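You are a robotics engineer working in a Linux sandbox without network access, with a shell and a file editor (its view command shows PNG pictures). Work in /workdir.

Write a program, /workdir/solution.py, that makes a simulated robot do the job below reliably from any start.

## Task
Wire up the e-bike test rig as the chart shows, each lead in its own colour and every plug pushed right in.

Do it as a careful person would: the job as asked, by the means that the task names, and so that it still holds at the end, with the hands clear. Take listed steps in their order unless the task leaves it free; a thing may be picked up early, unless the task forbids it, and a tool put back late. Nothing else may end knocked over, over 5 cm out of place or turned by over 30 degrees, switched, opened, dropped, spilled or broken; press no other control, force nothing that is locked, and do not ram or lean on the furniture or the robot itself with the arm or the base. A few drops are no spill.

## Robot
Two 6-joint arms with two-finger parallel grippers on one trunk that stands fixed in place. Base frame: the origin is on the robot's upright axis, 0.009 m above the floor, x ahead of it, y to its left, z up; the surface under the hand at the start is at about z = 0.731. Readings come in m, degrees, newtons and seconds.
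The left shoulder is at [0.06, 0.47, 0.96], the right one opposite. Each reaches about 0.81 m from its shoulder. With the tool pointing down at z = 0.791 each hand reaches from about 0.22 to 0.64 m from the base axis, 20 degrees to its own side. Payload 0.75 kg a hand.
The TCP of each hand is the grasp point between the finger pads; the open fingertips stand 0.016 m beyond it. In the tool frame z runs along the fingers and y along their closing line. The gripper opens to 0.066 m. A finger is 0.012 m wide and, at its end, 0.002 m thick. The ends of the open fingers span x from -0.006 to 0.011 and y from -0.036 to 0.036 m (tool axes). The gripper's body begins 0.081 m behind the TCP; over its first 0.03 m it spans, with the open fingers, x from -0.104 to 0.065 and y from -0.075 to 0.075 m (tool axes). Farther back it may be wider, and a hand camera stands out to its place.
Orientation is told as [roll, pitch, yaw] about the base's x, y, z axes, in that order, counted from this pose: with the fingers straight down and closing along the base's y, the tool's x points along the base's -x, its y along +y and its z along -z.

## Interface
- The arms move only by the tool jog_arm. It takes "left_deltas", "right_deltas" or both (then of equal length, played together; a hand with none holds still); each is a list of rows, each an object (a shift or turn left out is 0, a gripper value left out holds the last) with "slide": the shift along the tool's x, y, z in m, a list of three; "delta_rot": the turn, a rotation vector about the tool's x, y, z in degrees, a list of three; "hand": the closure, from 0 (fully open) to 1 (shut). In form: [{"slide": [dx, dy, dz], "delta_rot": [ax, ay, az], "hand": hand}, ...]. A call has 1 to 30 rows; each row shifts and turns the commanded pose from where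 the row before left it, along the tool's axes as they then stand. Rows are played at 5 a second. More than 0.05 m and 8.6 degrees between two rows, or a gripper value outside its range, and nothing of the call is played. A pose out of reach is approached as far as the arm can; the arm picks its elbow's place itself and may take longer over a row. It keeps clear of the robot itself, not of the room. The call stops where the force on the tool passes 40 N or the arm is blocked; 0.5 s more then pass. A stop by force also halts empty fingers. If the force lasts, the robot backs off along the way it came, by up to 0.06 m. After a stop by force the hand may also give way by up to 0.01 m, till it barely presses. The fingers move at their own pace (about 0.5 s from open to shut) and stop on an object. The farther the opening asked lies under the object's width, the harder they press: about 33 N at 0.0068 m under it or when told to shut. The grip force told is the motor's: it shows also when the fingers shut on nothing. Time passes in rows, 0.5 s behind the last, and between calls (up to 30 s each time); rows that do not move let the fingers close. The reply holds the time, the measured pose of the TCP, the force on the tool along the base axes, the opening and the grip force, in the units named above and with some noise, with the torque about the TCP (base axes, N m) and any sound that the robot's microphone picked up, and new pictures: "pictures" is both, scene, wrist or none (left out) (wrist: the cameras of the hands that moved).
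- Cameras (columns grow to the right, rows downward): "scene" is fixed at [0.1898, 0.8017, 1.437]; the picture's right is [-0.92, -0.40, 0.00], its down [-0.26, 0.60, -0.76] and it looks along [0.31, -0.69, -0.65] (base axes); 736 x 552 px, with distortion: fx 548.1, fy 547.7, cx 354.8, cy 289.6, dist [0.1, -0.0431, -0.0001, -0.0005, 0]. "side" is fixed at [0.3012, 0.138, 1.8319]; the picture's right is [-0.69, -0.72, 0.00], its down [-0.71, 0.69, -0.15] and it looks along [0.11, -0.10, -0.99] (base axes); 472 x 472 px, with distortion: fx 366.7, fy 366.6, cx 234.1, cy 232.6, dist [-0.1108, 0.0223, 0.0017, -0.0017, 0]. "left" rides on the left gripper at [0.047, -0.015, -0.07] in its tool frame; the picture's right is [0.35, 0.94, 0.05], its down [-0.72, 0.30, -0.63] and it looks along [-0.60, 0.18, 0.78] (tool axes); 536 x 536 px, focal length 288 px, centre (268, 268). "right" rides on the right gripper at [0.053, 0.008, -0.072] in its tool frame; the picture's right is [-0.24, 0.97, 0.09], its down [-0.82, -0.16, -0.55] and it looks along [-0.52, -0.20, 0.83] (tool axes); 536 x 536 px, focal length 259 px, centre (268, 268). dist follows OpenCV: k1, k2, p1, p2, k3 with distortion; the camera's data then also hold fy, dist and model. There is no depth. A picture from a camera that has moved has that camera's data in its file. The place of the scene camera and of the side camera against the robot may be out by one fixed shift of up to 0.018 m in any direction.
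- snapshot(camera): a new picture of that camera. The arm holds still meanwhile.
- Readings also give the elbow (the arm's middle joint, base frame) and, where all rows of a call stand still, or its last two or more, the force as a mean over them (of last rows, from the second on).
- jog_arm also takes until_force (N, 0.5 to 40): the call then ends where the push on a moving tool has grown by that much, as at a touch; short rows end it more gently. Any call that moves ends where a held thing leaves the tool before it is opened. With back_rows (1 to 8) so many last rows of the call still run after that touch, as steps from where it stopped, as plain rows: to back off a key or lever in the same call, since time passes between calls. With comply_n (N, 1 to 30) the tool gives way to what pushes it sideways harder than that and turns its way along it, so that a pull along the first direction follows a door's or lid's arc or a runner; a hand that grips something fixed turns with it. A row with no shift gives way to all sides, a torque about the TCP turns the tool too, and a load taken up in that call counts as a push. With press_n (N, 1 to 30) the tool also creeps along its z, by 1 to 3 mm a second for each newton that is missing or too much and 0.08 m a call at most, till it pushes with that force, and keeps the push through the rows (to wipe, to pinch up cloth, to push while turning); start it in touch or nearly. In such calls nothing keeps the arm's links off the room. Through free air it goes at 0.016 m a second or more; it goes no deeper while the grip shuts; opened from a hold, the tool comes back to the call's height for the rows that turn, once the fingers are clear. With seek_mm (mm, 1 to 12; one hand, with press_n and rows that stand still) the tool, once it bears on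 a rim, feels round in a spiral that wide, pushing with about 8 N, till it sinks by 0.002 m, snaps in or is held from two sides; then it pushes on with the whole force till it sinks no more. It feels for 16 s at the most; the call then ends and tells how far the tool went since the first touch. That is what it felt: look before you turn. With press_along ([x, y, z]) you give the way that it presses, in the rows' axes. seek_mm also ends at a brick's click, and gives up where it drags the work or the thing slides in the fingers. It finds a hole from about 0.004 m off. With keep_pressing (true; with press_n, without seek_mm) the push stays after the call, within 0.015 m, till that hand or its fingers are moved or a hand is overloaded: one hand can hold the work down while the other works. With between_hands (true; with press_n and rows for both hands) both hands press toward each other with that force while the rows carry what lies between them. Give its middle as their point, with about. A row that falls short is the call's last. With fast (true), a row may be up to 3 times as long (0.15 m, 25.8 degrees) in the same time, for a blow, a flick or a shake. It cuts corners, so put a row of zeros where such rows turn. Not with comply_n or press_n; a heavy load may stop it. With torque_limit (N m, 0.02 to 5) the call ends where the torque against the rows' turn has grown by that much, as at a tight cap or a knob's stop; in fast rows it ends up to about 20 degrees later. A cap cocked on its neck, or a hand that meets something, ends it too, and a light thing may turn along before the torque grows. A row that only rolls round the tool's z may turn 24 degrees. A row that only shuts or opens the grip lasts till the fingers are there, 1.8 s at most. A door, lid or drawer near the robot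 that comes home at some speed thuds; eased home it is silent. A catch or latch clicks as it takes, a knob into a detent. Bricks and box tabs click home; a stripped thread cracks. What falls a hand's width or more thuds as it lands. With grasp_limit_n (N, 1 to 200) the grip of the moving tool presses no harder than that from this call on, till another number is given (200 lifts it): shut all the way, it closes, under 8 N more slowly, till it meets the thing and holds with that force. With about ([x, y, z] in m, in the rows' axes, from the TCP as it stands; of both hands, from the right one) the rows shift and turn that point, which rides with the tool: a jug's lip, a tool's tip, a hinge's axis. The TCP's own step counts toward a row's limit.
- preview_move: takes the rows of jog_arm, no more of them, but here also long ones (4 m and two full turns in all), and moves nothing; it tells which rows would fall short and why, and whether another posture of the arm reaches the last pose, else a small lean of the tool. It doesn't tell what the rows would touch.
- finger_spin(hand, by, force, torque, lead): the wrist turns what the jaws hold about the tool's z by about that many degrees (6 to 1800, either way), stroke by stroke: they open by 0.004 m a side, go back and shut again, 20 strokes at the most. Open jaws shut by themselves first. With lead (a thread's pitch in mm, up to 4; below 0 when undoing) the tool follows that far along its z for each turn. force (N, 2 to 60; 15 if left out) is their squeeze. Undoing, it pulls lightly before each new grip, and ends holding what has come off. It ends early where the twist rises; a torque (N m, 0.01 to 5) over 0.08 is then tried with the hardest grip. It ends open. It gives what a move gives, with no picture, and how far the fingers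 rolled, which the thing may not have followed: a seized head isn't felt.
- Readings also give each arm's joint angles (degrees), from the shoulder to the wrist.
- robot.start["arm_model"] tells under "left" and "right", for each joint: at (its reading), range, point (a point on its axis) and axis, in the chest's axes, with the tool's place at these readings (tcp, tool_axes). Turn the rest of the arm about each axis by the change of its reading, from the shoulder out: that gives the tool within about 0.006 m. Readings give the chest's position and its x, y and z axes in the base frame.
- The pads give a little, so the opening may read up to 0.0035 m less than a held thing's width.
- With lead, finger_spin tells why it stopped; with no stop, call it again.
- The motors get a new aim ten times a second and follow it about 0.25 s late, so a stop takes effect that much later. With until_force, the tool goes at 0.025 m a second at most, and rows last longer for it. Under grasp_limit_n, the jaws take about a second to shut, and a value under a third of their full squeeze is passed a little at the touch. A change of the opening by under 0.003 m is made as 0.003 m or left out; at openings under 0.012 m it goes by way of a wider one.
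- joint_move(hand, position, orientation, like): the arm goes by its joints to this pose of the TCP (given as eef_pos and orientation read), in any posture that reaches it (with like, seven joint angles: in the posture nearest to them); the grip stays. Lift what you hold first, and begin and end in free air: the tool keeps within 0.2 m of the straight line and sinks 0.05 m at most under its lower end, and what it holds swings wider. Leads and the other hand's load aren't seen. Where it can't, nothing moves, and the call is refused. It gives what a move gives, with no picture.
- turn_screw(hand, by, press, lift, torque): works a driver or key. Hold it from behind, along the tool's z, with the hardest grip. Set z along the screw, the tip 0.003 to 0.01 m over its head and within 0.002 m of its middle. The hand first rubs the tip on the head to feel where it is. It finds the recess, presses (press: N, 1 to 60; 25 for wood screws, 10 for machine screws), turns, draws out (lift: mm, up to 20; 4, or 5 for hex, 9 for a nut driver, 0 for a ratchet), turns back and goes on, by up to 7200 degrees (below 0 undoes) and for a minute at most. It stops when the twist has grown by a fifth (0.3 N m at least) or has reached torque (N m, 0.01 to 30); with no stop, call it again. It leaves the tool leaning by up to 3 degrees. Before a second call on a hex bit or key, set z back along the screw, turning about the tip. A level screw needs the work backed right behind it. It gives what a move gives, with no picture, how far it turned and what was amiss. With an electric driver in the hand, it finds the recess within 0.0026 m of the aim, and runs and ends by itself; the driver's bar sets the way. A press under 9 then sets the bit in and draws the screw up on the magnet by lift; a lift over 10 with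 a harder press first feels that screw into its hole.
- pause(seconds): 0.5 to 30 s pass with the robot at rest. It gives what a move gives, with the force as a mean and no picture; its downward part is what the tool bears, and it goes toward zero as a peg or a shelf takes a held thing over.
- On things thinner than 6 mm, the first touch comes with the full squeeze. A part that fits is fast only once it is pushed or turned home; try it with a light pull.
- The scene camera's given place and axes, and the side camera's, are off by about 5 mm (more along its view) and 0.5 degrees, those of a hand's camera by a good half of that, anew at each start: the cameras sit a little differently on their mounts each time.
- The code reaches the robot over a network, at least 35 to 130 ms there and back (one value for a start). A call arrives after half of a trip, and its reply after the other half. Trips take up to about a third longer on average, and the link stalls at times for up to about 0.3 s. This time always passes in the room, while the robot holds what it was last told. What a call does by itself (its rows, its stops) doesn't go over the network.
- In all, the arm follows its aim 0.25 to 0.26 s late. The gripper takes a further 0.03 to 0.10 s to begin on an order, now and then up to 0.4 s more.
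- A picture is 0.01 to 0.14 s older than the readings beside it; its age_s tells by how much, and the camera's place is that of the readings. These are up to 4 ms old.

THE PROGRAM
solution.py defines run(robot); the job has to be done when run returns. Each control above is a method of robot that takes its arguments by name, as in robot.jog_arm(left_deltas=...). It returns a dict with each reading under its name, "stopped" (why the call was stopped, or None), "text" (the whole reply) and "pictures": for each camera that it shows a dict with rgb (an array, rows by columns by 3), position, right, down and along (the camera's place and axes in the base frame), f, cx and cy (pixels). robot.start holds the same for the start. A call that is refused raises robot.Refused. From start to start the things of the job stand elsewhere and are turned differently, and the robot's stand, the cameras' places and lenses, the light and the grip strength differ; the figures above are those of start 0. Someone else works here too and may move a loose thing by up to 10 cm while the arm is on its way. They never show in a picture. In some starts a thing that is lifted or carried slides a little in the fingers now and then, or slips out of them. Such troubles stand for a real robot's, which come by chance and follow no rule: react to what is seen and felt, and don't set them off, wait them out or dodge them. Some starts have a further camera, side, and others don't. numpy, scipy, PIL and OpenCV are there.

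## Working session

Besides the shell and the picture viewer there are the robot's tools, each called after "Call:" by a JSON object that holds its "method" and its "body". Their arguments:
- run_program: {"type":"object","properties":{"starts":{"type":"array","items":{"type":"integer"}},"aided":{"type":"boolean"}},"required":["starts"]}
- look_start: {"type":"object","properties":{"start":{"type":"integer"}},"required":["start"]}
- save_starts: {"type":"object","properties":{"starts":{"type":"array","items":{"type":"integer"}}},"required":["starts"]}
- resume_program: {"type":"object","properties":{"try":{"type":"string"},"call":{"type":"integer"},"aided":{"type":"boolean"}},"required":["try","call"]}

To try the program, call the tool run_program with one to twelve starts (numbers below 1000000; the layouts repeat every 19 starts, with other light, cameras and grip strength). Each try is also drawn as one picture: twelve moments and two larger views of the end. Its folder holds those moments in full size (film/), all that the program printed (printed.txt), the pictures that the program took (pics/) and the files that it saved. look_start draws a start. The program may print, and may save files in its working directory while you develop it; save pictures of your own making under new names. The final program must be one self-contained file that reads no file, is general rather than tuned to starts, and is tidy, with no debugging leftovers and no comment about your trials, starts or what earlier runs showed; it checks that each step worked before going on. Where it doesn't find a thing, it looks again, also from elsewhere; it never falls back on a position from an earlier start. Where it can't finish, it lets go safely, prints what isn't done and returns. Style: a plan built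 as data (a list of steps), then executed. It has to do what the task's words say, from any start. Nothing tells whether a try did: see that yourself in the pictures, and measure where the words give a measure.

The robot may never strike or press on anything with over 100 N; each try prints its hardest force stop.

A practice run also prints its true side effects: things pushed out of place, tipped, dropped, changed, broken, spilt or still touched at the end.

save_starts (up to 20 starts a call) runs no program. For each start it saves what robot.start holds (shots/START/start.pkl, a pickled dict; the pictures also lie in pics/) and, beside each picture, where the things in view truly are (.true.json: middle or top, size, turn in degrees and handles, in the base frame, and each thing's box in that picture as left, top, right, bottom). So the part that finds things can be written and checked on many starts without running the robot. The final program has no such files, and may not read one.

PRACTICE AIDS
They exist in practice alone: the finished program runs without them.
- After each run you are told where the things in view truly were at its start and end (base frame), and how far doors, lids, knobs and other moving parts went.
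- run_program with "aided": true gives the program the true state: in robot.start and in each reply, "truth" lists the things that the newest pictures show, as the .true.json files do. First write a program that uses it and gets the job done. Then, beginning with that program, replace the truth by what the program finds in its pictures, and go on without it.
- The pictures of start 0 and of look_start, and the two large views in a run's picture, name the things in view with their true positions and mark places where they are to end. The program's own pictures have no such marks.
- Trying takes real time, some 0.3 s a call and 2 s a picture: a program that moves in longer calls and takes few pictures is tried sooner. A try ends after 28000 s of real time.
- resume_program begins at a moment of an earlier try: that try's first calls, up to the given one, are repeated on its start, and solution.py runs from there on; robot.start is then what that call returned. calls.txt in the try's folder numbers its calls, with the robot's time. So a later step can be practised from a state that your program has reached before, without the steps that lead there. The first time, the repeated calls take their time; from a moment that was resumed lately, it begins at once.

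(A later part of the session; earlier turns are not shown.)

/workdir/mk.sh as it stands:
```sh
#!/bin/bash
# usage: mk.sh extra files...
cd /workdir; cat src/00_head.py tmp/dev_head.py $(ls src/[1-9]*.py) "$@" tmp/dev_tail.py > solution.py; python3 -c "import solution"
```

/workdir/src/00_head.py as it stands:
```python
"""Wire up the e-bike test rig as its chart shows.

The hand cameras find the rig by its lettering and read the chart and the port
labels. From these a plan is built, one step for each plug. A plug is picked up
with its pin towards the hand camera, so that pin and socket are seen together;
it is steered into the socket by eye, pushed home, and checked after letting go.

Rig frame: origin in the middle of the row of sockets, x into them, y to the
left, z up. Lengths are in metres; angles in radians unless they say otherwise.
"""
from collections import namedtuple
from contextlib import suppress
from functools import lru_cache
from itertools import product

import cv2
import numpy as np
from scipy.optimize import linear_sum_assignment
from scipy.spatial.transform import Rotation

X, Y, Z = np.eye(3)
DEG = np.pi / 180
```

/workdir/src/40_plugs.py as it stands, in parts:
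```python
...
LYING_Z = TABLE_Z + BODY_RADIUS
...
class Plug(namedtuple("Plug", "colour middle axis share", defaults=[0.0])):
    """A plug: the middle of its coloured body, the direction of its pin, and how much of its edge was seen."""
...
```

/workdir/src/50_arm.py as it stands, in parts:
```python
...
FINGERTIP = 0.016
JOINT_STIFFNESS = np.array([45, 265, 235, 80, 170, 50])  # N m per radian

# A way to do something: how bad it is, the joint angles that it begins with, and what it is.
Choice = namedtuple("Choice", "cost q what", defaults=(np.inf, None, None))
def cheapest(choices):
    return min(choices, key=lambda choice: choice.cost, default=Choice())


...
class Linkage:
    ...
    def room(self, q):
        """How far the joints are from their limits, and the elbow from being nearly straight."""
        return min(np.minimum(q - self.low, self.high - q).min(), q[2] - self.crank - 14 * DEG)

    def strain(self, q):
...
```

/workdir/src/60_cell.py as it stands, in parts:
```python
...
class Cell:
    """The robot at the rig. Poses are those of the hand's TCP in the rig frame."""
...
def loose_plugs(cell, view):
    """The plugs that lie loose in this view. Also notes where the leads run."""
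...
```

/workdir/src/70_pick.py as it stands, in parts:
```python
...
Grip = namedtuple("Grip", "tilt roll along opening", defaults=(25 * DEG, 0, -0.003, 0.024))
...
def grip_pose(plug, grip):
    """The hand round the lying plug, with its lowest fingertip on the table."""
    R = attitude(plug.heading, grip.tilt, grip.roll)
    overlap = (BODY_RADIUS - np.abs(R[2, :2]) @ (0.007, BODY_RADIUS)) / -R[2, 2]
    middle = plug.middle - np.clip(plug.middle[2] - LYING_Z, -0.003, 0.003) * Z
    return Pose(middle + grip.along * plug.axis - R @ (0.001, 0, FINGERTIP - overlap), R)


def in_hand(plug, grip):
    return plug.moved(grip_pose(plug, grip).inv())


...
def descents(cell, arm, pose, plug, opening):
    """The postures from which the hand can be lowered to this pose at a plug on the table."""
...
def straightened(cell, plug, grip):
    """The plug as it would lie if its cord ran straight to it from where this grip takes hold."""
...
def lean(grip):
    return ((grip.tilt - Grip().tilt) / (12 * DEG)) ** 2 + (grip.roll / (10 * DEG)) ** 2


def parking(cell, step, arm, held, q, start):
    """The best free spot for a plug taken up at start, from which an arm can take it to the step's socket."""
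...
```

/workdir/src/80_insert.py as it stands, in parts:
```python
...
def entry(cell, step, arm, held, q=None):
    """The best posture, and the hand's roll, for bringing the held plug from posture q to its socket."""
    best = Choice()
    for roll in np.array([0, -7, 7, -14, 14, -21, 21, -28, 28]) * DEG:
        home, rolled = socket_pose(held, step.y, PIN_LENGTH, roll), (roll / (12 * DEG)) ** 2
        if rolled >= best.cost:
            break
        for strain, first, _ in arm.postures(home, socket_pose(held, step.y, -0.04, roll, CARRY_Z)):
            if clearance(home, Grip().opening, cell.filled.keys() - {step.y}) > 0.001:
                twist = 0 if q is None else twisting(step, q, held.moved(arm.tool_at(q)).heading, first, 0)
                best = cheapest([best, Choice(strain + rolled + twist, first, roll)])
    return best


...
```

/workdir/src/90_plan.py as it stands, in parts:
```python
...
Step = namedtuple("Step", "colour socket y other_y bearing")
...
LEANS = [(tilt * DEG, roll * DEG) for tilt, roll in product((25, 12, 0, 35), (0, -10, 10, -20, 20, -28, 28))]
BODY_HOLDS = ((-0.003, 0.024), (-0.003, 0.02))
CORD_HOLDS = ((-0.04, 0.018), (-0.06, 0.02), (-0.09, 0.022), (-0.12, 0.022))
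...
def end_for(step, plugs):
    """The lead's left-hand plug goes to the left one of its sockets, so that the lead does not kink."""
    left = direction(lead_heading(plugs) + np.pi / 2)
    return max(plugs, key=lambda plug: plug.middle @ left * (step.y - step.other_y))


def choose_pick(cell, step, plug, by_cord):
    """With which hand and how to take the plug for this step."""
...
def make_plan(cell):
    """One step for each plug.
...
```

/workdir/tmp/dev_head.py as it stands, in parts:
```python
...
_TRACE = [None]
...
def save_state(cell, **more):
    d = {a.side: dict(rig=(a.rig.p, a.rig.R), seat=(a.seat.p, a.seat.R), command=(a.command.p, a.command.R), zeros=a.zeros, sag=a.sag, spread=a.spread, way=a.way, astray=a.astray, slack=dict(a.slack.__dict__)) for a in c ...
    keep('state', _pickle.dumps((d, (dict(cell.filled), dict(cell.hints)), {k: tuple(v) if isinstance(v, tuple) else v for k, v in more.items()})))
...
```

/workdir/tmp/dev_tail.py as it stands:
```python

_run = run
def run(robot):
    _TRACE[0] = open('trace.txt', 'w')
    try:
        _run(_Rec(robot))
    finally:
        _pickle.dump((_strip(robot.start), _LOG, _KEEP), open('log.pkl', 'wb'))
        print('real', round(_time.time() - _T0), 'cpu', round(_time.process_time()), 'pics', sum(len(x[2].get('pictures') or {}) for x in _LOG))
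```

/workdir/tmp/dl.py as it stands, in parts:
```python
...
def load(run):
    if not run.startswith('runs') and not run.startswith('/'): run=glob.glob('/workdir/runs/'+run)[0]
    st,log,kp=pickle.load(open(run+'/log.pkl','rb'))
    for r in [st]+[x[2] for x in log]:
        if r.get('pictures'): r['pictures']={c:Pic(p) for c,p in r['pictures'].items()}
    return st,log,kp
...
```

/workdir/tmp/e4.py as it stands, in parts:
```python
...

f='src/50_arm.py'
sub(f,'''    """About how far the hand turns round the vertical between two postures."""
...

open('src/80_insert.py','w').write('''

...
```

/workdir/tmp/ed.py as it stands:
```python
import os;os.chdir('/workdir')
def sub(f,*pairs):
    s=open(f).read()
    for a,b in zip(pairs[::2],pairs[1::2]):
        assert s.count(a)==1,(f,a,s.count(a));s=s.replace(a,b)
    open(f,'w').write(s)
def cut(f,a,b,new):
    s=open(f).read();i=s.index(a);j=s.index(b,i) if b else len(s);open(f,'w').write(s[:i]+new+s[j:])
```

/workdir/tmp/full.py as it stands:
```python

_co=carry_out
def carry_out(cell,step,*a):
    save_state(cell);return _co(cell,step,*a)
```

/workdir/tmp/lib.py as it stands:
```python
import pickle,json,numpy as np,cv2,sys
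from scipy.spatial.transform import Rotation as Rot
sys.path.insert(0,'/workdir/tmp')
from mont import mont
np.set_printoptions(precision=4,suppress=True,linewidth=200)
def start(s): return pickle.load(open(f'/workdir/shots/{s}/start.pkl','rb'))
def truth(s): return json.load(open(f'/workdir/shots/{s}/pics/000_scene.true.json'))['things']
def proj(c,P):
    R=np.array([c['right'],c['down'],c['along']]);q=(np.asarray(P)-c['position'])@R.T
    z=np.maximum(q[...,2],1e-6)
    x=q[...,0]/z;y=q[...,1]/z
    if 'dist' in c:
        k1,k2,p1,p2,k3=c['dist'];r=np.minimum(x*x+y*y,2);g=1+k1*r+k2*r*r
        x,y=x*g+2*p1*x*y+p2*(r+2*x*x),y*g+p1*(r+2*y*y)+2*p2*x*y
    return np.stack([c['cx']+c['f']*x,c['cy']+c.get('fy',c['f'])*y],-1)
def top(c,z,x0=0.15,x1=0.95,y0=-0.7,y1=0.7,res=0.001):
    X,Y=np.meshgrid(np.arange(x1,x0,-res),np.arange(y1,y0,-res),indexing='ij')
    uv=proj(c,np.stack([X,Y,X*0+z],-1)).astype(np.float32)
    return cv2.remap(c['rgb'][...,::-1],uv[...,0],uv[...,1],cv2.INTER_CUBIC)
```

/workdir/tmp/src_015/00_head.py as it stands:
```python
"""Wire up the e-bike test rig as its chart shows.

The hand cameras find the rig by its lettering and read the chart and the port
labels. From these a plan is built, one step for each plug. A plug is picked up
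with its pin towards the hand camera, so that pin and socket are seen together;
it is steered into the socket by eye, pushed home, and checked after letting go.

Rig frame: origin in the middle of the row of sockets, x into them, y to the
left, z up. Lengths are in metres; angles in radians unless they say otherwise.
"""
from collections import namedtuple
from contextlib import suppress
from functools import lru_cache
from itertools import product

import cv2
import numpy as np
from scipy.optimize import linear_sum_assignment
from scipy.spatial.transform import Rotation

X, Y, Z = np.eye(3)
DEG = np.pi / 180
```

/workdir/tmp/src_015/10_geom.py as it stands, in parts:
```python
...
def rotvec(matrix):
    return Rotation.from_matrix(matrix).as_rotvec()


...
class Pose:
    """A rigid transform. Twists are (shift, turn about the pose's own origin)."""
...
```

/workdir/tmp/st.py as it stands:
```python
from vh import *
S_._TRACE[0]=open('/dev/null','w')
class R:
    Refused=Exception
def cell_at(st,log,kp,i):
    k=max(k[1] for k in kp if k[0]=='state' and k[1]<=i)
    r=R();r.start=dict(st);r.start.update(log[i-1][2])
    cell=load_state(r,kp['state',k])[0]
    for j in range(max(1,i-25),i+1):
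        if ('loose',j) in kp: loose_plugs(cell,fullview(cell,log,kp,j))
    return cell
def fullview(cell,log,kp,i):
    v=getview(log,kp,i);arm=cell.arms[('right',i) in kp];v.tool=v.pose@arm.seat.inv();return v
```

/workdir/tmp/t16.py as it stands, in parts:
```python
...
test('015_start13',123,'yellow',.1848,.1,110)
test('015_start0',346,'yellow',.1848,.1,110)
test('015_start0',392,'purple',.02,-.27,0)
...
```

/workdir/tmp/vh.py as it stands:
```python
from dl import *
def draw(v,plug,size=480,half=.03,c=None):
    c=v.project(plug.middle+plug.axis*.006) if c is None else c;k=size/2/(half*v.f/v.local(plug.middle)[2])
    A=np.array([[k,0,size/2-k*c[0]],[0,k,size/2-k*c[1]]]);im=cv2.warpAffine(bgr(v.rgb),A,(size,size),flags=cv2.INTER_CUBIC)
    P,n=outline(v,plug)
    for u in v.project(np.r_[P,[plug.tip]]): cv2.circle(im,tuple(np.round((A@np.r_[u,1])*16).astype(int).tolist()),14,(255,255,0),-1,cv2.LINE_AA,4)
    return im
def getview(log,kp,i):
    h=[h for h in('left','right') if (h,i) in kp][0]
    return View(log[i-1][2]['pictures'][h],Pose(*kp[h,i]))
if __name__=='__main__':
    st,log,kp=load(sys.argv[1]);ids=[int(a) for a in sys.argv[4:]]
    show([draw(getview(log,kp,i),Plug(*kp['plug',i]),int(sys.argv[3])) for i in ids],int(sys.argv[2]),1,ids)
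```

```bash
cd /workdir/tmp; cat > e5.py <<'E'
from ed import *
sub('src/80_insert.py','for roll in np.array([0, -7, 7, -14, 14, -21, 21, -28, 28]) * DEG:','for roll in sorted(np.arange(-49, 50, 7) * DEG, key=abs):')
E
python3 e5.py; cd ..; ./mk.sh tmp/full.py; cd tmp; cat > t17.py <<'E'
from st import *
import io
np.set_printoptions(precision=1,suppress=True,linewidth=200)
st,log,kp=load('015_start13');cell=cell_at(st,log,kp,551);cell.filled={}
for x in (.52,.6,.63,.645,.66):
  for yb in (0,.03,.06,.1,.3,.45,.55,.62,.66):
    for a in cell.arms: a.rig=Pose((x,0,.785));a.zeros*=0
    out=[]
    for tilt in (19,25,31,37):
        held=in_hand(Plug('green',np.array([-.1,0,LYING_Z]),X),Grip(tilt*DEG))
        e=cheapest(entry(cell,Step('green','',yb,0,0),a,held) for a in cell.arms)
        out.append(f'{e.cost:5.1f}/{e.what/DEG:3.0f}' if e.q is not None else '   --    ')
    print(x,yb,*out)
E
python3 t17.py
```

```text
0.52 0   2.0/ 14   1.5/  7   1.0/  7   0.8/  7
0.52 0.03   0.7/ -7   0.4/ -7   0.3/  0   0.2/  0
0.52 0.06   0.2/  0   0.0/  0   0.0/  0   0.0/  0
0.52 0.1   0.0/  0   0.0/  0   0.0/  0   0.0/  0
0.52 0.3   0.0/  0   0.0/  0   0.3/  7   0.3/  7
0.52 0.45   0.4/  7   1.0/  7   1.6/ 14   1.4/ 14
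0.52 0.55   0.3/ -7   0.3/ -7   1.2/ -7   1.0/ -7
0.52 0.62   0.0/  0   0.0/  0   0.3/ -7   0.3/ -7
0.52 0.66   0.0/  0   0.0/  0   0.1/  0   0.1/  0
0.6 0  11.5/ 35   8.1/ 28   6.1/ 21   5.3/ 21
0.6 0.03   6.4/-21   4.7/-21   3.3/-14   2.7/-14
0.6 0.06   3.7/-14   2.3/-14   1.6/ -7   1.1/ -7
0.6 0.1   1.4/ -7   0.6/ -7   0.4/ -7   0.2/  0
0.6 0.3   0.0/  0   0.0/  0   0.0/  0   0.3/  7
0.6 0.45   1.4/ 14   0.5/  7   1.4/ 14   1.9/ 14
0.6 0.55   0.3/ -7   0.3/ -7   0.3/ -7   1.4/-14
0.6 0.62   0.0/  0   0.0/  0   0.0/  0   0.3/ -7
0.6 0.66   0.0/  0   0.0/  0   0.0/  0   0.1/  0
0.63 0    --      16.4/ 42  12.1/ 35   9.4/ 28
0.63 0.03  12.8/-35   8.9/-28   6.5/-21   5.5/-21
0.63 0.06   7.7/-21   5.3/-21   3.6/-14   2.8/-14
0.63 0.1   3.8/-14   2.3/-14   1.3/ -7   0.8/ -7
0.63 0.3   0.0/  0   0.0/  0   0.0/  0   0.2/  0
0.63 0.45   1.5/ 14   1.3/  7   0.6/  7   1.7/ 14
0.63 0.55   0.6/ -7   0.3/ -7   0.3/ -7   1.0/ -7
0.63 0.62   0.1/  0   0.0/  0   0.0/  0   0.3/ -7
0.63 0.66   0.0/  0   0.0/  0   0.0/  0   0.0/  0
0.645 0    --        --      17.0/ 42  13.1/ 35
0.645 0.03    --      12.8/-35   9.3/-28   7.2/-21
0.645 0.06  12.2/-35   7.4/-21   5.5/-21   4.1/-14
0.645 0.1   5.8/-21   3.5/-14   2.4/-14   1.6/ -7
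0.645 0.3   0.0/  0   0.0/  0   0.0/  0   0.1/  0
0.645 0.45   1.8/ 14   1.4/ 14   0.4/  7   1.6/ 14
0.645 0.55   0.8/ -7   0.3/ -7   0.2/  0   0.8/ -7
0.645 0.62   0.3/  0   0.0/  0   0.0/  0   0.3/ -7
0.645 0.66   0.0/  0   0.0/  0   0.0/  0   0.0/  0
0.66 0    --        --        --        --    
0.66 0.03    --        --      13.2/-35  10.1/-28
0.66 0.06    --      12.1/-35   7.5/-21   6.0/-21
0.66 0.1   9.0/-28   5.6/-21   3.6/-14   2.7/-14
0.66 0.3   0.1/  0   0.0/  0   0.0/  0   0.0/  0
0.66 0.45   2.1/ 14   1.4/ 14   0.5/  7   1.5/ 14
0.66 0.55   1.1/ -7   0.4/ -7   0.3/ -7   0.6/ -7
0.66 0.62   0.3/ -7   0.0/  0   0.0/  0   0.2/  0
0.66 0.66   0.0/  0   0.0/  0   0.0/  0   0.0/  0
```

```bash
cd /workdir/tmp; cat > e6.py <<'E'
from ed import *
sub('src/50_arm.py','''        return min(np.minimum(q - self.low, self.high - q).min(), q[2] - self.crank - 14 * DEG)
''','''        spare = np.minimum(q - self.low, self.high - q) * JOINT_LEVERAGE
        return min(spare.min(), q[2] - self.crank - 14 * DEG)
''','''# N m per radian
''','''# N m per radian
JOINT_LEVERAGE = np.array([1, 2.5, 1, 1, 1, 1])  # a degree to spare is worth most at the shoulder
''')
E
python3 e6.py; cd ..; ./mk.sh tmp/full.py; cd tmp; python3 t17.py | grep -E '^0.6[346]\S* 0(.03)? '
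```

```text
0.63 0  17.0/ 42  10.6/ 35   7.3/ 28   5.8/ 28
0.63 0.03   9.2/-35   5.5/-28   3.1/-21   1.9/-14
0.645 0    --      20.5/ 49  11.6/ 35   9.2/ 28
0.645 0.03  15.9/-42   9.1/-28   5.7/-28   3.6/-21
0.66 0    --        --      21.9/ 49  20.0/ 42
0.66 0.03    --      15.8/-42   9.6/-35   6.5/-28
```

Call:
{"method": "save_starts", "body": {"starts": [32,51]}}

```text
shots/32: start.pkl, pics/000_scene.true.json, pics/000_right.true.json, pics/000_left.true.json, pics/000_side.true.json
shots/51: start.pkl, pics/000_scene.true.json, pics/000_right.true.json, pics/000_left.true.json, pics/000_side.true.json
```

```bash
cd /workdir/tmp; python3 -c "
import json,numpy as np
for s in (13,32,51,0,19):
  T=json.load(open(f'../shots/{s}/pics/000_scene.true.json'))['things']
  print(s,[(t['name'][:3],t['centre'][:2]) for t in T if 'plug' in t['name']][::2])
"; cat > t18.py <<'E'
from st import *
import io
np.set_printoptions(precision=1,suppress=True,linewidth=200)
def test(run,i,colour,y,oy,b,cord=False):
    st,log,kp=load(run);S_._TRACE[0]=io.StringIO();cell=cell_at(st,log,kp,i)
    j=max(k[1] for k in kp if k[0]=='loose' and k[1]<=i);S_._TRACE[0]=sys.stdout
    t=time.time();P=[p for p in loose_plugs(cell,fullview(cell,log,kp,j)) if p.colour==colour];t1=time.time()
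    step=Step(colour,'',y,oy,b*DEG);plug=end_for(step,P);print(cell.filled)
    try: choose_pick(cell,step,plug,cord)
    except Exception as e: print(repr(e))
    for arm in cell.arms:
      for hold in CORD_HOLDS+BODY_HOLDS:
        out=[]
        for l in LEANS:
            g=Grip(*l,*hold);t=straightened(cell,plug,g)
            c=cheapest(descents(cell,arm,grip_pose(t,g),t,g.opening))
            out.append(Choice(c.cost+lean(g),c.q,g))
        c=cheapest(out)
        if c.cost<np.inf:
            p=parking(cell,step,arm,in_hand(t,c.what),c.q,t)
            print(arm.side,hold,round(c.cost,1),np.array(c.what[:2])/DEG,t.middle*1e3,round(t.heading/DEG),round(p.cost,1),p.what and (p.what.middle*1e3,p.what.heading/DEG))
test('015_start13',551,'green',.2698,-.02,110)
test('015_start13',931,'red',.3548,.06,110)
test('015_start0',392,'purple',.02,-.27,0)
E
python3 t18.py
```

```text
13 [('yel', [0.471, -0.242]), ('red', [0.397, -0.566]), ('pur', [0.423, -0.635]), ('gre', [0.4, 0.091]), ('ora', [0.462, -0.163])]
32 [('yel', [0.491, 0.458]), ('red', [0.417, 0.134]), ('pur', [0.443, 0.065]), ('gre', [0.42, 0.791]), ('ora', [0.482, 0.537])]
51 [('yel', [0.38, 0.061]), ('red', [0.306, -0.263]), ('pur', [0.332, -0.332]), ('gre', [0.308, 0.394]), ('ora', [0.371, 0.14])]
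0 [('yel', [0.436, 0.122]), ('red', [0.305, -0.22]), ('pur', [0.385, -0.285]), ('gre', [0.318, 0.438]), ('ora', [0.306, 0.227])]
19 [('yel', [0.427, -0.078]), ('red', [0.296, -0.42]), ('pur', [0.376, -0.485]), ('gre', [0.309, 0.238]), ('ora', [0.297, 0.027])]
#0 loose green(-249,350,-32.9,103,0,96%) green(-202,362,-33.0,-76,-0,92%)
{np.float64(-0.0998): 'blue', np.float64(0.0998): 'yellow', -0.3548: 'orange', np.float64(-0.059879999999999996): 'orange', np.float64(0.01996): 'purple', -0.2698: 'purple', np.float64(0.059879999999999996): 'red'}
#0 pick 17.317 left [-201.65 361.91 -33.05] -75.677 [37.00 0.00 -3.00] True [-31.37 28.11 104.14 -52.54 33.14 -92.79]
left (-0.04, 0.018) 0.0 [25.  0.] [-201.6  361.9  -28.5] -76 18.3 (array([-180. ,  310. ,  -28.5]), np.float64(-70.08002488252775))
left (-0.06, 0.02) 0.0 [25.  0.] [-201.6  361.9  -28.5] -76 18.3 (array([-180. ,  310. ,  -28.5]), np.float64(-70.08002488252774))
left (-0.09, 0.022) 0.0 [25.  0.] [-201.6  361.9  -28.5] -76 18.3 (array([-180. ,  310. ,  -28.5]), np.float64(-70.08002488252774))
left (-0.12, 0.022) 0.0 [25.  0.] [-201.6  361.9  -28.5] -76 18.3 (array([-180. ,  310. ,  -28.5]), np.float64(-70.08002488252774))
left (-0.003, 0.024) 0.0 [25.  0.] [-201.6  361.9  -33. ] -76 18.3 (array([-180. ,  310. ,  -28.5]), np.float64(-70.08002485792112))
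left (-0.003, 0.02) 0.0 [25.  0.] [-201.6  361.9  -33. ] -76 18.3 (array([-180. ,  310. ,  -28.5]), np.float64(-70.08002485792112))
#0 loose red(-186,-117,-33.6,-91,0,89%) orange(-39,0,-28.5,84,0,60%) red(-11,81,-21.2,70,-36,53%)
{np.float64(-0.0998): 'blue', np.float64(0.0998): 'yellow', -0.3548: 'orange', np.float64(-0.059879999999999996): 'orange', np.float64(0.01996): 'purple', -0.2698: 'purple', np.float64(0.059879999999999996): 'red', np.float64(-0.01996): 'green', -0.1848: 'blue', 0.1848: 'yellow'}
Setback('no hand can take the plug where it lies')
#0 loose purple(-178,-17,-16.2,66,-44,82%) red(-208,-210,-29.9,-99,0,69%)
{-0.1848: 'blue', np.float64(-0.0998): 'blue', np.float64(0.0998): 'yellow'}
Setback('no hand can take the plug where it lies')
left (-0.04, 0.018) 0.0 [25.  0.] [-164.8  -14.1  -28.5] 54 1.0 (array([-140. ,   40. ,  -28.5]), np.float64(53.61783528413542))
left (-0.06, 0.02) 0.0 [25.  0.] [-147.9  -50.6  -28.5] -2 0.8 (array([-140. ,   40. ,  -28.5]), np.float64(20.581447064520482))
left (-0.09, 0.022) 0.0 [25.  0.] [-160.7  -11.6  -28.5] 38 0.7 (array([-140. ,   30. ,  -28.5]), np.float64(40.88990635662733))
left (-0.12, 0.022) 2.2 [12. 10.] [-328.6  -38.9  -28.5] 155 2.4 (array([-140. ,   40. ,  -28.5]), np.float64(63.9777168077123))
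left (-0.003, 0.024) 0.0 [25.  0.] [-177.9  -16.7  -16.2] 66 inf None
left (-0.003, 0.02) 0.0 [25.  0.] [-177.9  -16.7  -16.2] 66 inf None
right (-0.04, 0.018) 1.0 [ 25. -10.] [-164.8  -14.1  -28.5] 54 1.2 (array([-140. , -110. ,  -28.5]), np.float64(19.44540755735304))
right (-0.06, 0.02) 0.2 [25.  0.] [-147.9  -50.6  -28.5] -2 1.0 (array([-140. , -120. ,  -28.5]), np.float64(-19.039801408736952))
right (-0.09, 0.022) 0.0 [25.  0.] [-160.7  -11.6  -28.5] 38 0.7 (array([-140. ,   30. ,  -28.5]), np.float64(40.88990635662733))
right (-0.12, 0.022) 0.1 [25.  0.] [-328.6  -38.9  -28.5] 155 2.4 (array([-170. ,   20. ,  -28.5]), np.float64(74.94568662768354))
right (-0.003, 0.024) 1.7 [35. 10.] [-177.9  -16.7  -16.2] 66 inf None
right (-0.003, 0.02) 1.7 [35. 10.] [-177.9  -16.7  -16.2] 66 inf None
```

Call:
{"method": "save_starts", "body": {"starts": [38,57,76,95,114,133,152,171,190,209,70,89,108,127,146,165,184,203,222,241]}}

```text
shots/38: start.pkl, pics/000_scene.true.json, pics/000_right.true.json, pics/000_left.true.json, pics/000_side.true.json
shots/57: start.pkl, pics/000_scene.true.json, pics/000_right.true.json, pics/000_left.true.json, pics/000_side.true.json
shots/76: start.pkl, pics/000_scene.true.json, pics/000_right.true.json, pics/000_left.true.json, pics/000_side.true.json
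shots/95: start.pkl, pics/000_scene.true.json, pics/000_right.true.json, pics/000_left.true.json, pics/000_side.true.json
shots/114: start.pkl, pics/000_scene.true.json, pics/000_right.true.json, pics/000_left.true.json, pics/000_side.true.json
shots/133: start.pkl, pics/000_scene.true.json, pics/000_right.true.json, pics/000_left.true.json, pics/000_side.true.json
shots/152: start.pkl, pics/000_scene.true.json, pics/000_right.true.json, pics/000_left.true.json, pics/000_side.true.json
shots/171: start.pkl, pics/000_scene.true.json, pics/000_right.true.json, pics/000_left.true.json, pics/000_side.true.json
shots/190: start.pkl, pics/000_scene.true.json, pics/000_right.true.json, pics/000_left.true.json, pics/000_side.true.json
shots/209: start.pkl, pics/000_scene.true.json, pics/000_right.true.json, pics/000_left.true.json, pics/000_side.true.json
shots/70: start.pkl, pics/000_scene.true.json, pics/000_right.true.json, pics/000_left.true.json, pics/000_side.true.json
shots/89: start.pkl, pics/000_scene.true.json, pics/000_right.true.json, pics/000_left.true.json, pics/000_side.true.json
shots/108: start.pkl, pics/000_scene.true.json, pics/000_right.true.json, pics/000_left.true.json, pics/000_side.true.json
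shots/127: start.pkl, pics/000_scene.true.json, pics/000_right.true.json, pics/000_left.true.json, pics/000_side.true.json
shots/146: start.pkl, pics/000_scene.true.json, pics/000_right.true.json, pics/000_left.true.json, pics/000_side.true.json
shots/165: start.pkl, pics/000_scene.true.json, pics/000_right.true.json, pics/000_left.true.json, pics/000_side.true.json
shots/184: start.pkl, pics/000_scene.true.json, pics/000_right.true.json, pics/000_left.true.json, pics/000_side.true.json
shots/203: start.pkl, pics/000_scene.true.json, pics/000_right.true.json, pics/000_left.true.json, pics/000_side.true.json
shots/222: start.pkl, pics/000_scene.true.json, pics/000_right.true.json, pics/000_left.true.json, pics/000_side.true.json
shots/241: start.pkl, pics/000_scene.true.json, pics/000_right.true.json, pics/000_left.true.json, pics/000_side.true.json
```

Call:
{"method": "save_starts", "body": {"starts": [20,21,22,23,24,25,26,27,28,29,30,31,33,34,35,36,37,39,40,41]}}

```text
shots/20: start.pkl, pics/000_scene.true.json, pics/000_right.true.json, pics/000_left.true.json, pics/000_side.true.json
shots/21: start.pkl, pics/000_scene.true.json, pics/000_right.true.json, pics/000_left.true.json, pics/000_side.true.json
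shots/22: start.pkl, pics/000_scene.true.json, pics/000_right.true.json, pics/000_left.true.json, pics/000_side.true.json
shots/23: start.pkl, pics/000_scene.true.json, pics/000_right.true.json, pics/000_left.true.json, pics/000_side.true.json
shots/24: start.pkl, pics/000_scene.true.json, pics/000_right.true.json, pics/000_left.true.json, pics/000_side.true.json
shots/25: start.pkl, pics/000_scene.true.json, pics/000_right.true.json, pics/000_left.true.json, pics/000_side.true.json
shots/26: start.pkl, pics/000_scene.true.json, pics/000_right.true.json, pics/000_left.true.json, pics/000_side.true.json
shots/27: start.pkl, pics/000_scene.true.json, pics/000_right.true.json, pics/000_left.true.json, pics/000_side.true.json
shots/28: start.pkl, pics/000_scene.true.json, pics/000_right.true.json, pics/000_left.true.json, pics/000_side.true.json
shots/29: start.pkl, pics/000_scene.true.json, pics/000_right.true.json, pics/000_left.true.json, pics/000_side.true.json
shots/30: start.pkl, pics/000_scene.true.json, pics/000_right.true.json, pics/000_left.true.json, pics/000_side.true.json
shots/31: start.pkl, pics/000_scene.true.json, pics/000_right.true.json, pics/000_left.true.json, pics/000_side.true.json
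shots/33: start.pkl, pics/000_scene.true.json, pics/000_right.true.json, pics/000_left.true.json, pics/000_side.true.json
shots/34: start.pkl, pics/000_scene.true.json, pics/000_right.true.json, pics/000_left.true.json, pics/000_side.true.json
shots/35: start.pkl, pics/000_scene.true.json, pics/000_right.true.json, pics/000_left.true.json, pics/000_side.true.json
shots/36: start.pkl, pics/000_scene.true.json, pics/000_right.true.json, pics/000_left.true.json, pics/000_side.true.json
shots/37: start.pkl, pics/000_scene.true.json, pics/000_right.true.json, pics/000_left.true.json, pics/000_side.true.json
shots/39: start.pkl, pics/000_scene.true.json, pics/000_right.true.json, pics/000_left.true.json, pics/000_side.true.json
shots/40: start.pkl, pics/000_scene.true.json, pics/000_right.true.json, pics/000_left.true.json, pics/000_side.true.json
shots/41: start.pkl, pics/000_scene.true.json, pics/000_right.true.json, pics/000_left.true.json, pics/000_side.true.json
```

```bash
cd /workdir/tmp; cat > t19.py <<'E'
import json,numpy as np,os,pickle
np.set_printoptions(precision=3,suppress=True,linewidth=200)
D={}
for s in sorted(map(int,os.listdir('../shots'))):
  T=json.load(open(f'../shots/{s}/pics/000_scene.true.json'))['things']
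  P=np.array([t['centre'] for t in T if 'plug' in t['name']]);D[s]=P
  st=pickle.load(open(f'../shots/{s}/start.pkl','rb'))
  D[s]=(P,st['pictures']['scene']['position'],st['left_eef_pos'],st['right_eef_pos'])
m13=D[13][0].mean(0)-(.638,-.274,.787)
for s in sorted(D,key=lambda s:(s%19,s)):
  P,c,l,r=D[s];print(s%19,s,len(P),P.mean(0)-m13 if len(P) else None,np.array(c),np.array(l[:2]),np.array(r[:2]))
E
python3 t19.py
```

```text
0 0 10 [0.555 0.071 0.768] [0.19  0.802 1.437] [0.363 0.207] [ 0.341 -0.087]
0 19 10 [ 0.546 -0.129  0.774] [ 0.09  -0.77   1.469] [0.287 0.004] [ 0.273 -0.226]
0 38 10 [0.669 0.366 0.783] [0.25  0.821 1.689] [0.268 0.356] [0.288 0.001]
0 57 10 [0.555 0.071 0.771] [0.076 0.984 1.743] [0.261 0.125] [ 0.321 -0.146]
0 76 10 [0.555 0.071 0.772] [0.27  0.723 1.564] [0.316 0.158] [ 0.274 -0.089]
0 95 10 [ 0.546 -0.129  0.774] [0.445 0.578 1.521] [ 0.287 -0.003] [ 0.277 -0.313]
0 114 10 [0.669 0.366 0.786] [ 0.162 -0.501  1.758] [0.314 0.467] [ 0.395 -0.47 ]
0 133 10 [ 0.546 -0.129  0.773] [-0.211  0.689  2.248] [0.349 0.043] [ 0.308 -0.283]
0 152 10 [0.669 0.366 0.787] [0.286 1.04  1.557] [0.33  0.383] [ 0.395 -0.47 ]
0 171 10 [0.669 0.366 0.784] [0.003 0.946 1.417] [0.323 0.444] [0.287 0.02 ]
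0 190 10 [0.555 0.071 0.779] [0.162 0.82  1.405] [0.311 0.17 ] [ 0.338 -0.097]
0 209 10 [ 0.546 -0.129  0.774] [0.153 0.617 1.406] [0.287 0.024] [ 0.414 -0.421]
1 1 10 [ 0.566 -0.011  0.776] [ 0.27  -0.731  1.473] [0.327 0.134] [ 0.316 -0.156]
1 20 10 [0.641 0.2   0.786] [ 0.332 -0.447  1.571] [0.317 0.273] [ 0.285 -0.038]
1 39 10 [ 0.566 -0.011  0.772] [0.184 0.708 1.471] [0.34  0.092] [ 0.363 -0.205]
2 2 10 [0.585 0.107 0.768] [0.279 1.063 1.732] [0.331 0.124] [ 0.319 -0.151]
2 21 10 [0.585 0.106 0.777] [0.013 1.46  1.806] [0.32  0.151] [ 0.27  -0.101]
2 40 10 [0.585 0.106 0.768] [0.088 0.999 2.293] [0.374 0.186] [ 0.334 -0.111]
3 3 10 [ 0.616 -0.102  0.774] [ 0.11  -0.74   1.431] [0.284 0.053] [ 0.306 -0.286]
3 22 10 [ 0.561 -0.056  0.777] [ 0.188 -0.744  1.43 ] [0.342 0.085] [ 0.292 -0.2  ]
3 41 10 [ 0.561 -0.056  0.78 ] [ 0.072 -1.045  1.579] [0.283 0.057] [ 0.353 -0.29 ]
4 4 10 [0.553 0.142 0.777] [0.255 0.802 1.525] [0.421 0.31 ] [ 0.337 -0.102]
4 23 10 [0.553 0.042 0.77 ] [-0.22   1.283  1.816] [0.333 0.116] [ 0.306 -0.177]
5 5 10 [0.586 0.103 0.774] [-0.002  1.177  1.621] [0.367 0.199] [ 0.341 -0.09 ]
5 24 10 [0.586 0.103 0.768] [0.216 0.791 1.612] [0.358 0.263] [ 0.344 -0.077]
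6 6 10 [0.601 0.088 0.771] [0.242 0.752 1.577] [0.301 0.187] [ 0.325 -0.138]
6 25 10 [0.601 0.088 0.782] [-0.047  0.756  1.954] [0.263 0.12 ] [ 0.323 -0.143]
7 7 10 [0.579 0.004 0.782] [0.15  0.725 1.444] [0.343 0.08 ] [ 0.363 -0.205]
7 26 10 [0.579 0.004 0.774] [0.08  0.7   1.431] [0.276 0.082] [ 0.317 -0.155]
8 8 10 [0.568 0.086 0.771] [ 1.025 -0.086  1.615] [0.337 0.246] [ 0.347 -0.06 ]
8 27 10 [0.568 0.086 0.775] [0.123 0.84  1.528] [0.298 0.19 ] [ 0.282 -0.06 ]
9 9 10 [0.549 0.068 0.768] [-0.038  1.157  1.612] [0.293 0.198] [ 0.332 -0.117]
9 28 10 [ 0.613 -0.339  0.785] [0.215 0.48  1.824] [0.396 0.469] [ 0.323 -0.368]
10 10 10 [ 0.658 -0.245  0.787] [-0.018  0.472  1.666] [0.396 0.47 ] [ 0.312 -0.467]
10 29 10 [ 0.658 -0.245  0.785] [0.037 0.341 1.78 ] [0.395 0.471] [ 0.32  -0.376]
11 11 10 [ 0.514 -0.099  0.771] [ 0.224 -0.692  1.588] [ 0.287 -0.005] [ 0.308 -0.283]
11 30 10 [ 0.515 -0.049  0.769] [ 0.313 -0.772  1.451] [0.284 0.045] [ 0.279 -0.217]
12 12 10 [ 0.513 -0.045  0.769] [0.183 0.71  1.538] [0.285 0.048] [ 0.277 -0.219]
12 31 10 [ 0.513 -0.045  0.772] [0.165 0.707 1.54 ] [0.28  0.073] [ 0.354 -0.221]
13 13 10 [ 0.638 -0.274  0.787] [ 0.334 -1.005  1.427] [ 0.288 -0.011] [ 0.309 -0.423]
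13 32 10 [0.658 0.426 0.783] [-0.045  0.94   1.549] [0.309 0.401] [ 0.395 -0.47 ]
13 51 10 [0.547 0.029 0.776] [0.077 0.742 1.369] [0.269 0.106] [ 0.359 -0.213]
13 70 10 [0.55  0.129 0.769] [0.292 0.822 1.489] [0.341 0.24 ] [ 0.344 -0.075]
13 89 10 [0.547 0.029 0.777] [0.002 0.923 2.266] [0.266 0.113] [ 0.393 -0.213]
13 108 10 [0.55  0.129 0.773] [0.289 0.847 1.46 ] [0.301 0.185] [ 0.284 -0.055]
13 127 10 [0.547 0.029 0.779] [0.125 1.009 1.659] [0.271 0.1  ] [ 0.365 -0.202]
13 146 10 [ 0.638 -0.274  0.787] [-0.001  0.585  1.553] [0.395 0.47 ] [ 0.332 -0.441]
13 165 10 [0.547 0.029 0.775] [0.299 0.79  1.397] [0.339 0.093] [ 0.355 -0.219]
13 184 10 [0.547 0.029 0.78 ] [0.367 0.793 1.409] [0.33  0.125] [ 0.368 -0.195]
13 203 10 [0.55  0.129 0.771] [0.157 1.103 1.67 ] [0.343 0.239] [ 0.339 -0.095]
13 222 10 [0.547 0.029 0.776] [0.185 0.763 1.403] [0.321 0.147] [ 0.327 -0.133]
13 241 10 [0.55  0.129 0.773] [0.236 0.878 1.397] [0.302 0.183] [ 0.28 -0.07]
14 14 10 [ 0.542 -0.04   0.768] [0.146 0.63  1.526] [0.284 0.052] [ 0.293 -0.198]
14 33 10 [ 0.542 -0.04   0.774] [0.191 0.742 1.4  ] [0.338 0.102] [ 0.343 -0.238]
15 15 10 [ 0.57  -0.017  0.773] [ 0.164 -0.717  1.472] [0.339 0.095] [ 0.304 -0.179]
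15 34 10 [ 0.65  -0.259  0.787] [ 0.425 -0.772  1.714] [ 0.288 -0.01 ] [ 0.315 -0.44 ]
16 16 10 [ 0.653 -0.295  0.787] [ 0.028 -0.931  1.407] [ 0.288 -0.006] [ 0.345 -0.429]
16 35 10 [0.558 0.007 0.782] [0.245 0.804 1.411] [0.33  0.124] [ 0.411 -0.258]
17 17 10 [ 0.541 -0.05   0.769] [ 0.248 -0.761  1.925] [0.278 0.08 ] [ 0.351 -0.226]
17 36 10 [ 0.541 -0.05   0.769] [ 0.346 -0.73   1.467] [0.331 0.124] [ 0.31  -0.167]
18 18 10 [0.553 0.061 0.773] [-0.129  1.014  2.193] [0.323 0.142] [ 0.332 -0.119]
18 37 10 [ 0.555 -0.289  0.787] [0.038 0.475 1.749] [0.396 0.469] [ 0.375 -0.447]
```

```bash
cd /workdir/tmp; cat dl.py vh.py | head -50; grep -h -E "spot|rig" ../runs/006_start*/printed.txt | head -30; ls ../runs/006_start10 ../runs/008_start16
```

```text
import sys;sys.path.insert(0,'/workdir/tmp');sys.path.insert(0,'/workdir')
from lib import mont,start,truth,pickle,json
import glob,time
from solution import *
import solution as S_
np.set_printoptions(precision=3,suppress=True,linewidth=200)
class Pic(dict):
    def __missing__(s,k):
        if k=='rgb': return cv2.imdecode(s['png'],1)
        raise KeyError(k)
def load(run):
    if not run.startswith('runs') and not run.startswith('/'): run=glob.glob('/workdir/runs/'+run)[0]
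    st,log,kp=pickle.load(open(run+'/log.pkl','rb'))
    for r in [st]+[x[2] for x in log]:
        if r.get('pictures'): r['pictures']={c:Pic(p) for c,p in r['pictures'].items()}
    return st,log,kp
def bgr(p): return np.ascontiguousarray(np.clip(np.asarray(p['rgb'] if isinstance(p,dict) else p),0,255)[...,::-1].astype(np.uint8))
def show(ims,cols=3,scale=1,labels=None): mont(ims,'/workdir/tmp/m.jpg',cols,scale,labels)
from dl import *
def draw(v,plug,size=480,half=.03,c=None):
    c=v.project(plug.middle+plug.axis*.006) if c is None else c;k=size/2/(half*v.f/v.local(plug.middle)[2])
    A=np.array([[k,0,size/2-k*c[0]],[0,k,size/2-k*c[1]]]);im=cv2.warpAffine(bgr(v.rgb),A,(size,size),flags=cv2.INTER_CUBIC)
    P,n=outline(v,plug)
    for u in v.project(np.r_[P,[plug.tip]]): cv2.circle(im,tuple(np.round((A@np.r_[u,1])*16).astype(int).tolist()),14,(255,255,0),-1,cv2.LINE_AA,4)
    return im
def getview(log,kp,i):
    h=[h for h in('left','right') if (h,i) in kp][0]
    return View(log[i-1][2]['pictures'][h],Pose(*kp[h,i]))
if __name__=='__main__':
    st,log,kp=load(sys.argv[1]);ids=[int(a) for a in sys.argv[4:]]
    show([draw(getview(log,kp,i),Plug(*kp['plug',i]),int(sys.argv[3])) for i in ids],int(sys.argv[2]),1,ids)
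#1 slack right lead [0.12 0.46 0.51 -0.29 -0.43 0.23] way [1.00 1.00 1.00 -1.00 -1.00 1.00] miss [-0.50 -0.40 -3.00 -0.52 0.30 -0.07]
#2 slack right lead [-0.22 -0.66 -0.37 0.02 0.17 0.11] way [-1.00 -1.00 -1.00 1.00 1.00 -1.00] miss [-0.20 0.60 -0.70 -0.09 0.10 0.15]
#1 slack right lead [0.27 -0.11 -0.57 0.88 -0.16 -0.54] way [1.00 1.00 -1.00 -1.00 1.00 1.00] miss [1.90 -2.60 -6.00 -1.26 -0.21 -0.24]
#2 slack right lead [-0.43 -1.04 -1.34 0.89 0.61 -0.87] way [-1.00 -1.00 -1.00 1.00 1.00 -1.00] miss [-0.80 0.20 -5.20 -0.26 -0.30 0.25]
#1 slack right lead [0.62 0.42 -0.79 0.34 0.22 0.50] way [1.00 1.00 -1.00 -1.00 1.00 1.00] miss [2.10 -4.10 -4.50 -1.19 0.09 0.13]
#2 slack right lead [0.26 -0.81 -1.19 0.59 0.74 -0.09] way [-1.00 -1.00 -1.00 1.00 1.00 -1.00] miss [2.20 -1.60 -3.20 -0.35 -0.20 0.10]
#1 slack right lead [-0.04 -0.09 0.02 0.17 -0.79 0.16] way [1.00 1.00 -1.00 -1.00 -1.00 1.00] miss [0.60 1.10 -3.80 -1.04 -0.01 0.06]
#2 slack right lead [0.21 -1.04 -0.40 0.44 0.07 0.08] way [-1.00 -1.00 -1.00 1.00 1.00 -1.00] miss [2.20 -4.00 -4.30 -0.87 0.10 -0.20]
#1 slack right lead [0.24 0.41 0.30 -0.06 0.04 -0.06] way [1.00 1.00 1.00 -1.00 -1.00 1.00] miss [-0.10 -0.40 -4.20 -0.30 0.30 0.03]
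#2 slack right lead [-0.24 -0.63 -0.56 -0.02 0.19 -0.22] way [-1.00 -1.00 -1.00 1.00 1.00 -1.00] miss [-1.00 -0.10 -1.20 -0.09 0.20 -0.15]
#1 slack right lead [0.12 -0.11 0.88 -0.17 -0.55 0.33] way [1.00 1.00 1.00 -1.00 -1.00 1.00] miss [0.60 0.80 -4.80 -0.90 0.29 -0.00]
#2 slack right lead [-0.05 -1.04 -0.51 0.13 0.25 -0.09] way [-1.00 -1.00 -1.00 1.00 1.00 -1.00] miss [0.50 -1.00 -3.30 -0.35 0.20 -0.10]
#1 slack right lead [0.19 -0.43 -0.03 0.05 0.02 -0.33] way [1.00 1.00 1.00 -1.00 -1.00 1.00] miss [-1.30 -2.20 -11.80 -1.20 0.79 -0.06]
#2 slack right lead [-0.34 -0.19 -1.50 0.19 0.55 -0.38] way [-1.00 -1.00 -1.00 1.00 1.00 -1.00] miss [-2.80 -2.40 -0.70 0.09 -0.00 0.05]
#1 slack right lead [-0.10 -0.76 0.96 -0.59 -0.80 0.30] way [1.00 -1.00 1.00 -1.00 -1.00 1.00] miss [-0.90 1.60 -0.10 -0.22 0.20 -0.20]
#2 slack right lead [-0.91 -0.36 0.05 -0.07 -0.65 -0.59] way [-1.00 -1.00 -1.00 1.00 1.00 -1.00] miss [-3.70 2.20 3.60 0.35 -0.00 -0.20]
#1 slack right lead [0.11 0.44 0.77 -0.75 -0.63 0.59] way [1.00 1.00 1.00 -1.00 -1.00 1.00] miss [-0.70 0.10 -2.50 -0.52 0.50 -0.17]
#2 slack right lead [-0.29 -0.33 -0.94 0.16 0.26 -0.17] way [-1.00 -1.00 -1.00 1.00 1.00 -1.00] miss [-1.70 -1.60 -1.90 -0.17 0.10 0.10]
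#1 slack right lead [0.00 0.21 0.20 0.37 -0.40 -0.42] way [1.00 1.00 1.00 -1.00 -1.00 1.00] miss [-0.80 -1.10 -5.40 -0.82 0.10 -0.04]
#2 slack right lead [-0.26 -0.57 -0.83 0.29 0.45 -0.39] way [-1.00 -1.00 -1.00 1.00 1.00 -1.00] miss [-0.20 -0.30 -1.10 0.09 -0.10 -0.05]
../runs/006_start10:
calls.txt
film
film.png
log.pkl
pics
printed.txt
solution.py

../runs/008_start16:
calls.txt
film
film.png
log.pkl
pics
printed.txt
solution.py
trace.txt
```

```bash
cd /workdir/tmp; cat > survey.py <<'E'

def run(robot):
    cell = Cell(robot)
    plan = make_plan(cell)
    save_state(cell)
    for a in cell.arms: print(a.side, np.round(a.rig.p*1e3), round(rotvec(a.rig.R)[2]/DEG,1), np.round(a.zeros/DEG,1))
    out=[]
    for s in plan:
        c=cheapest(Choice(entry(cell,s,a,in_hand(Plug('red',np.array([-.1,0,LYING_Z]),X),Grip(t*DEG))).cost,what=t) for a in cell.arms for t in (25,31,37))
        if c.cost>2: print(s.socket,round(c.cost,1),c.what,np.round(np.mean([a.rig(s.y*Y) for a in cell.arms],axis=0)*1e3))
    print(len(_LOG),[s.colour[0]+s.socket[-1] for s in plan])
E
cd ..; ./mk.sh tmp/survey.py
```

```text
(no output)
```

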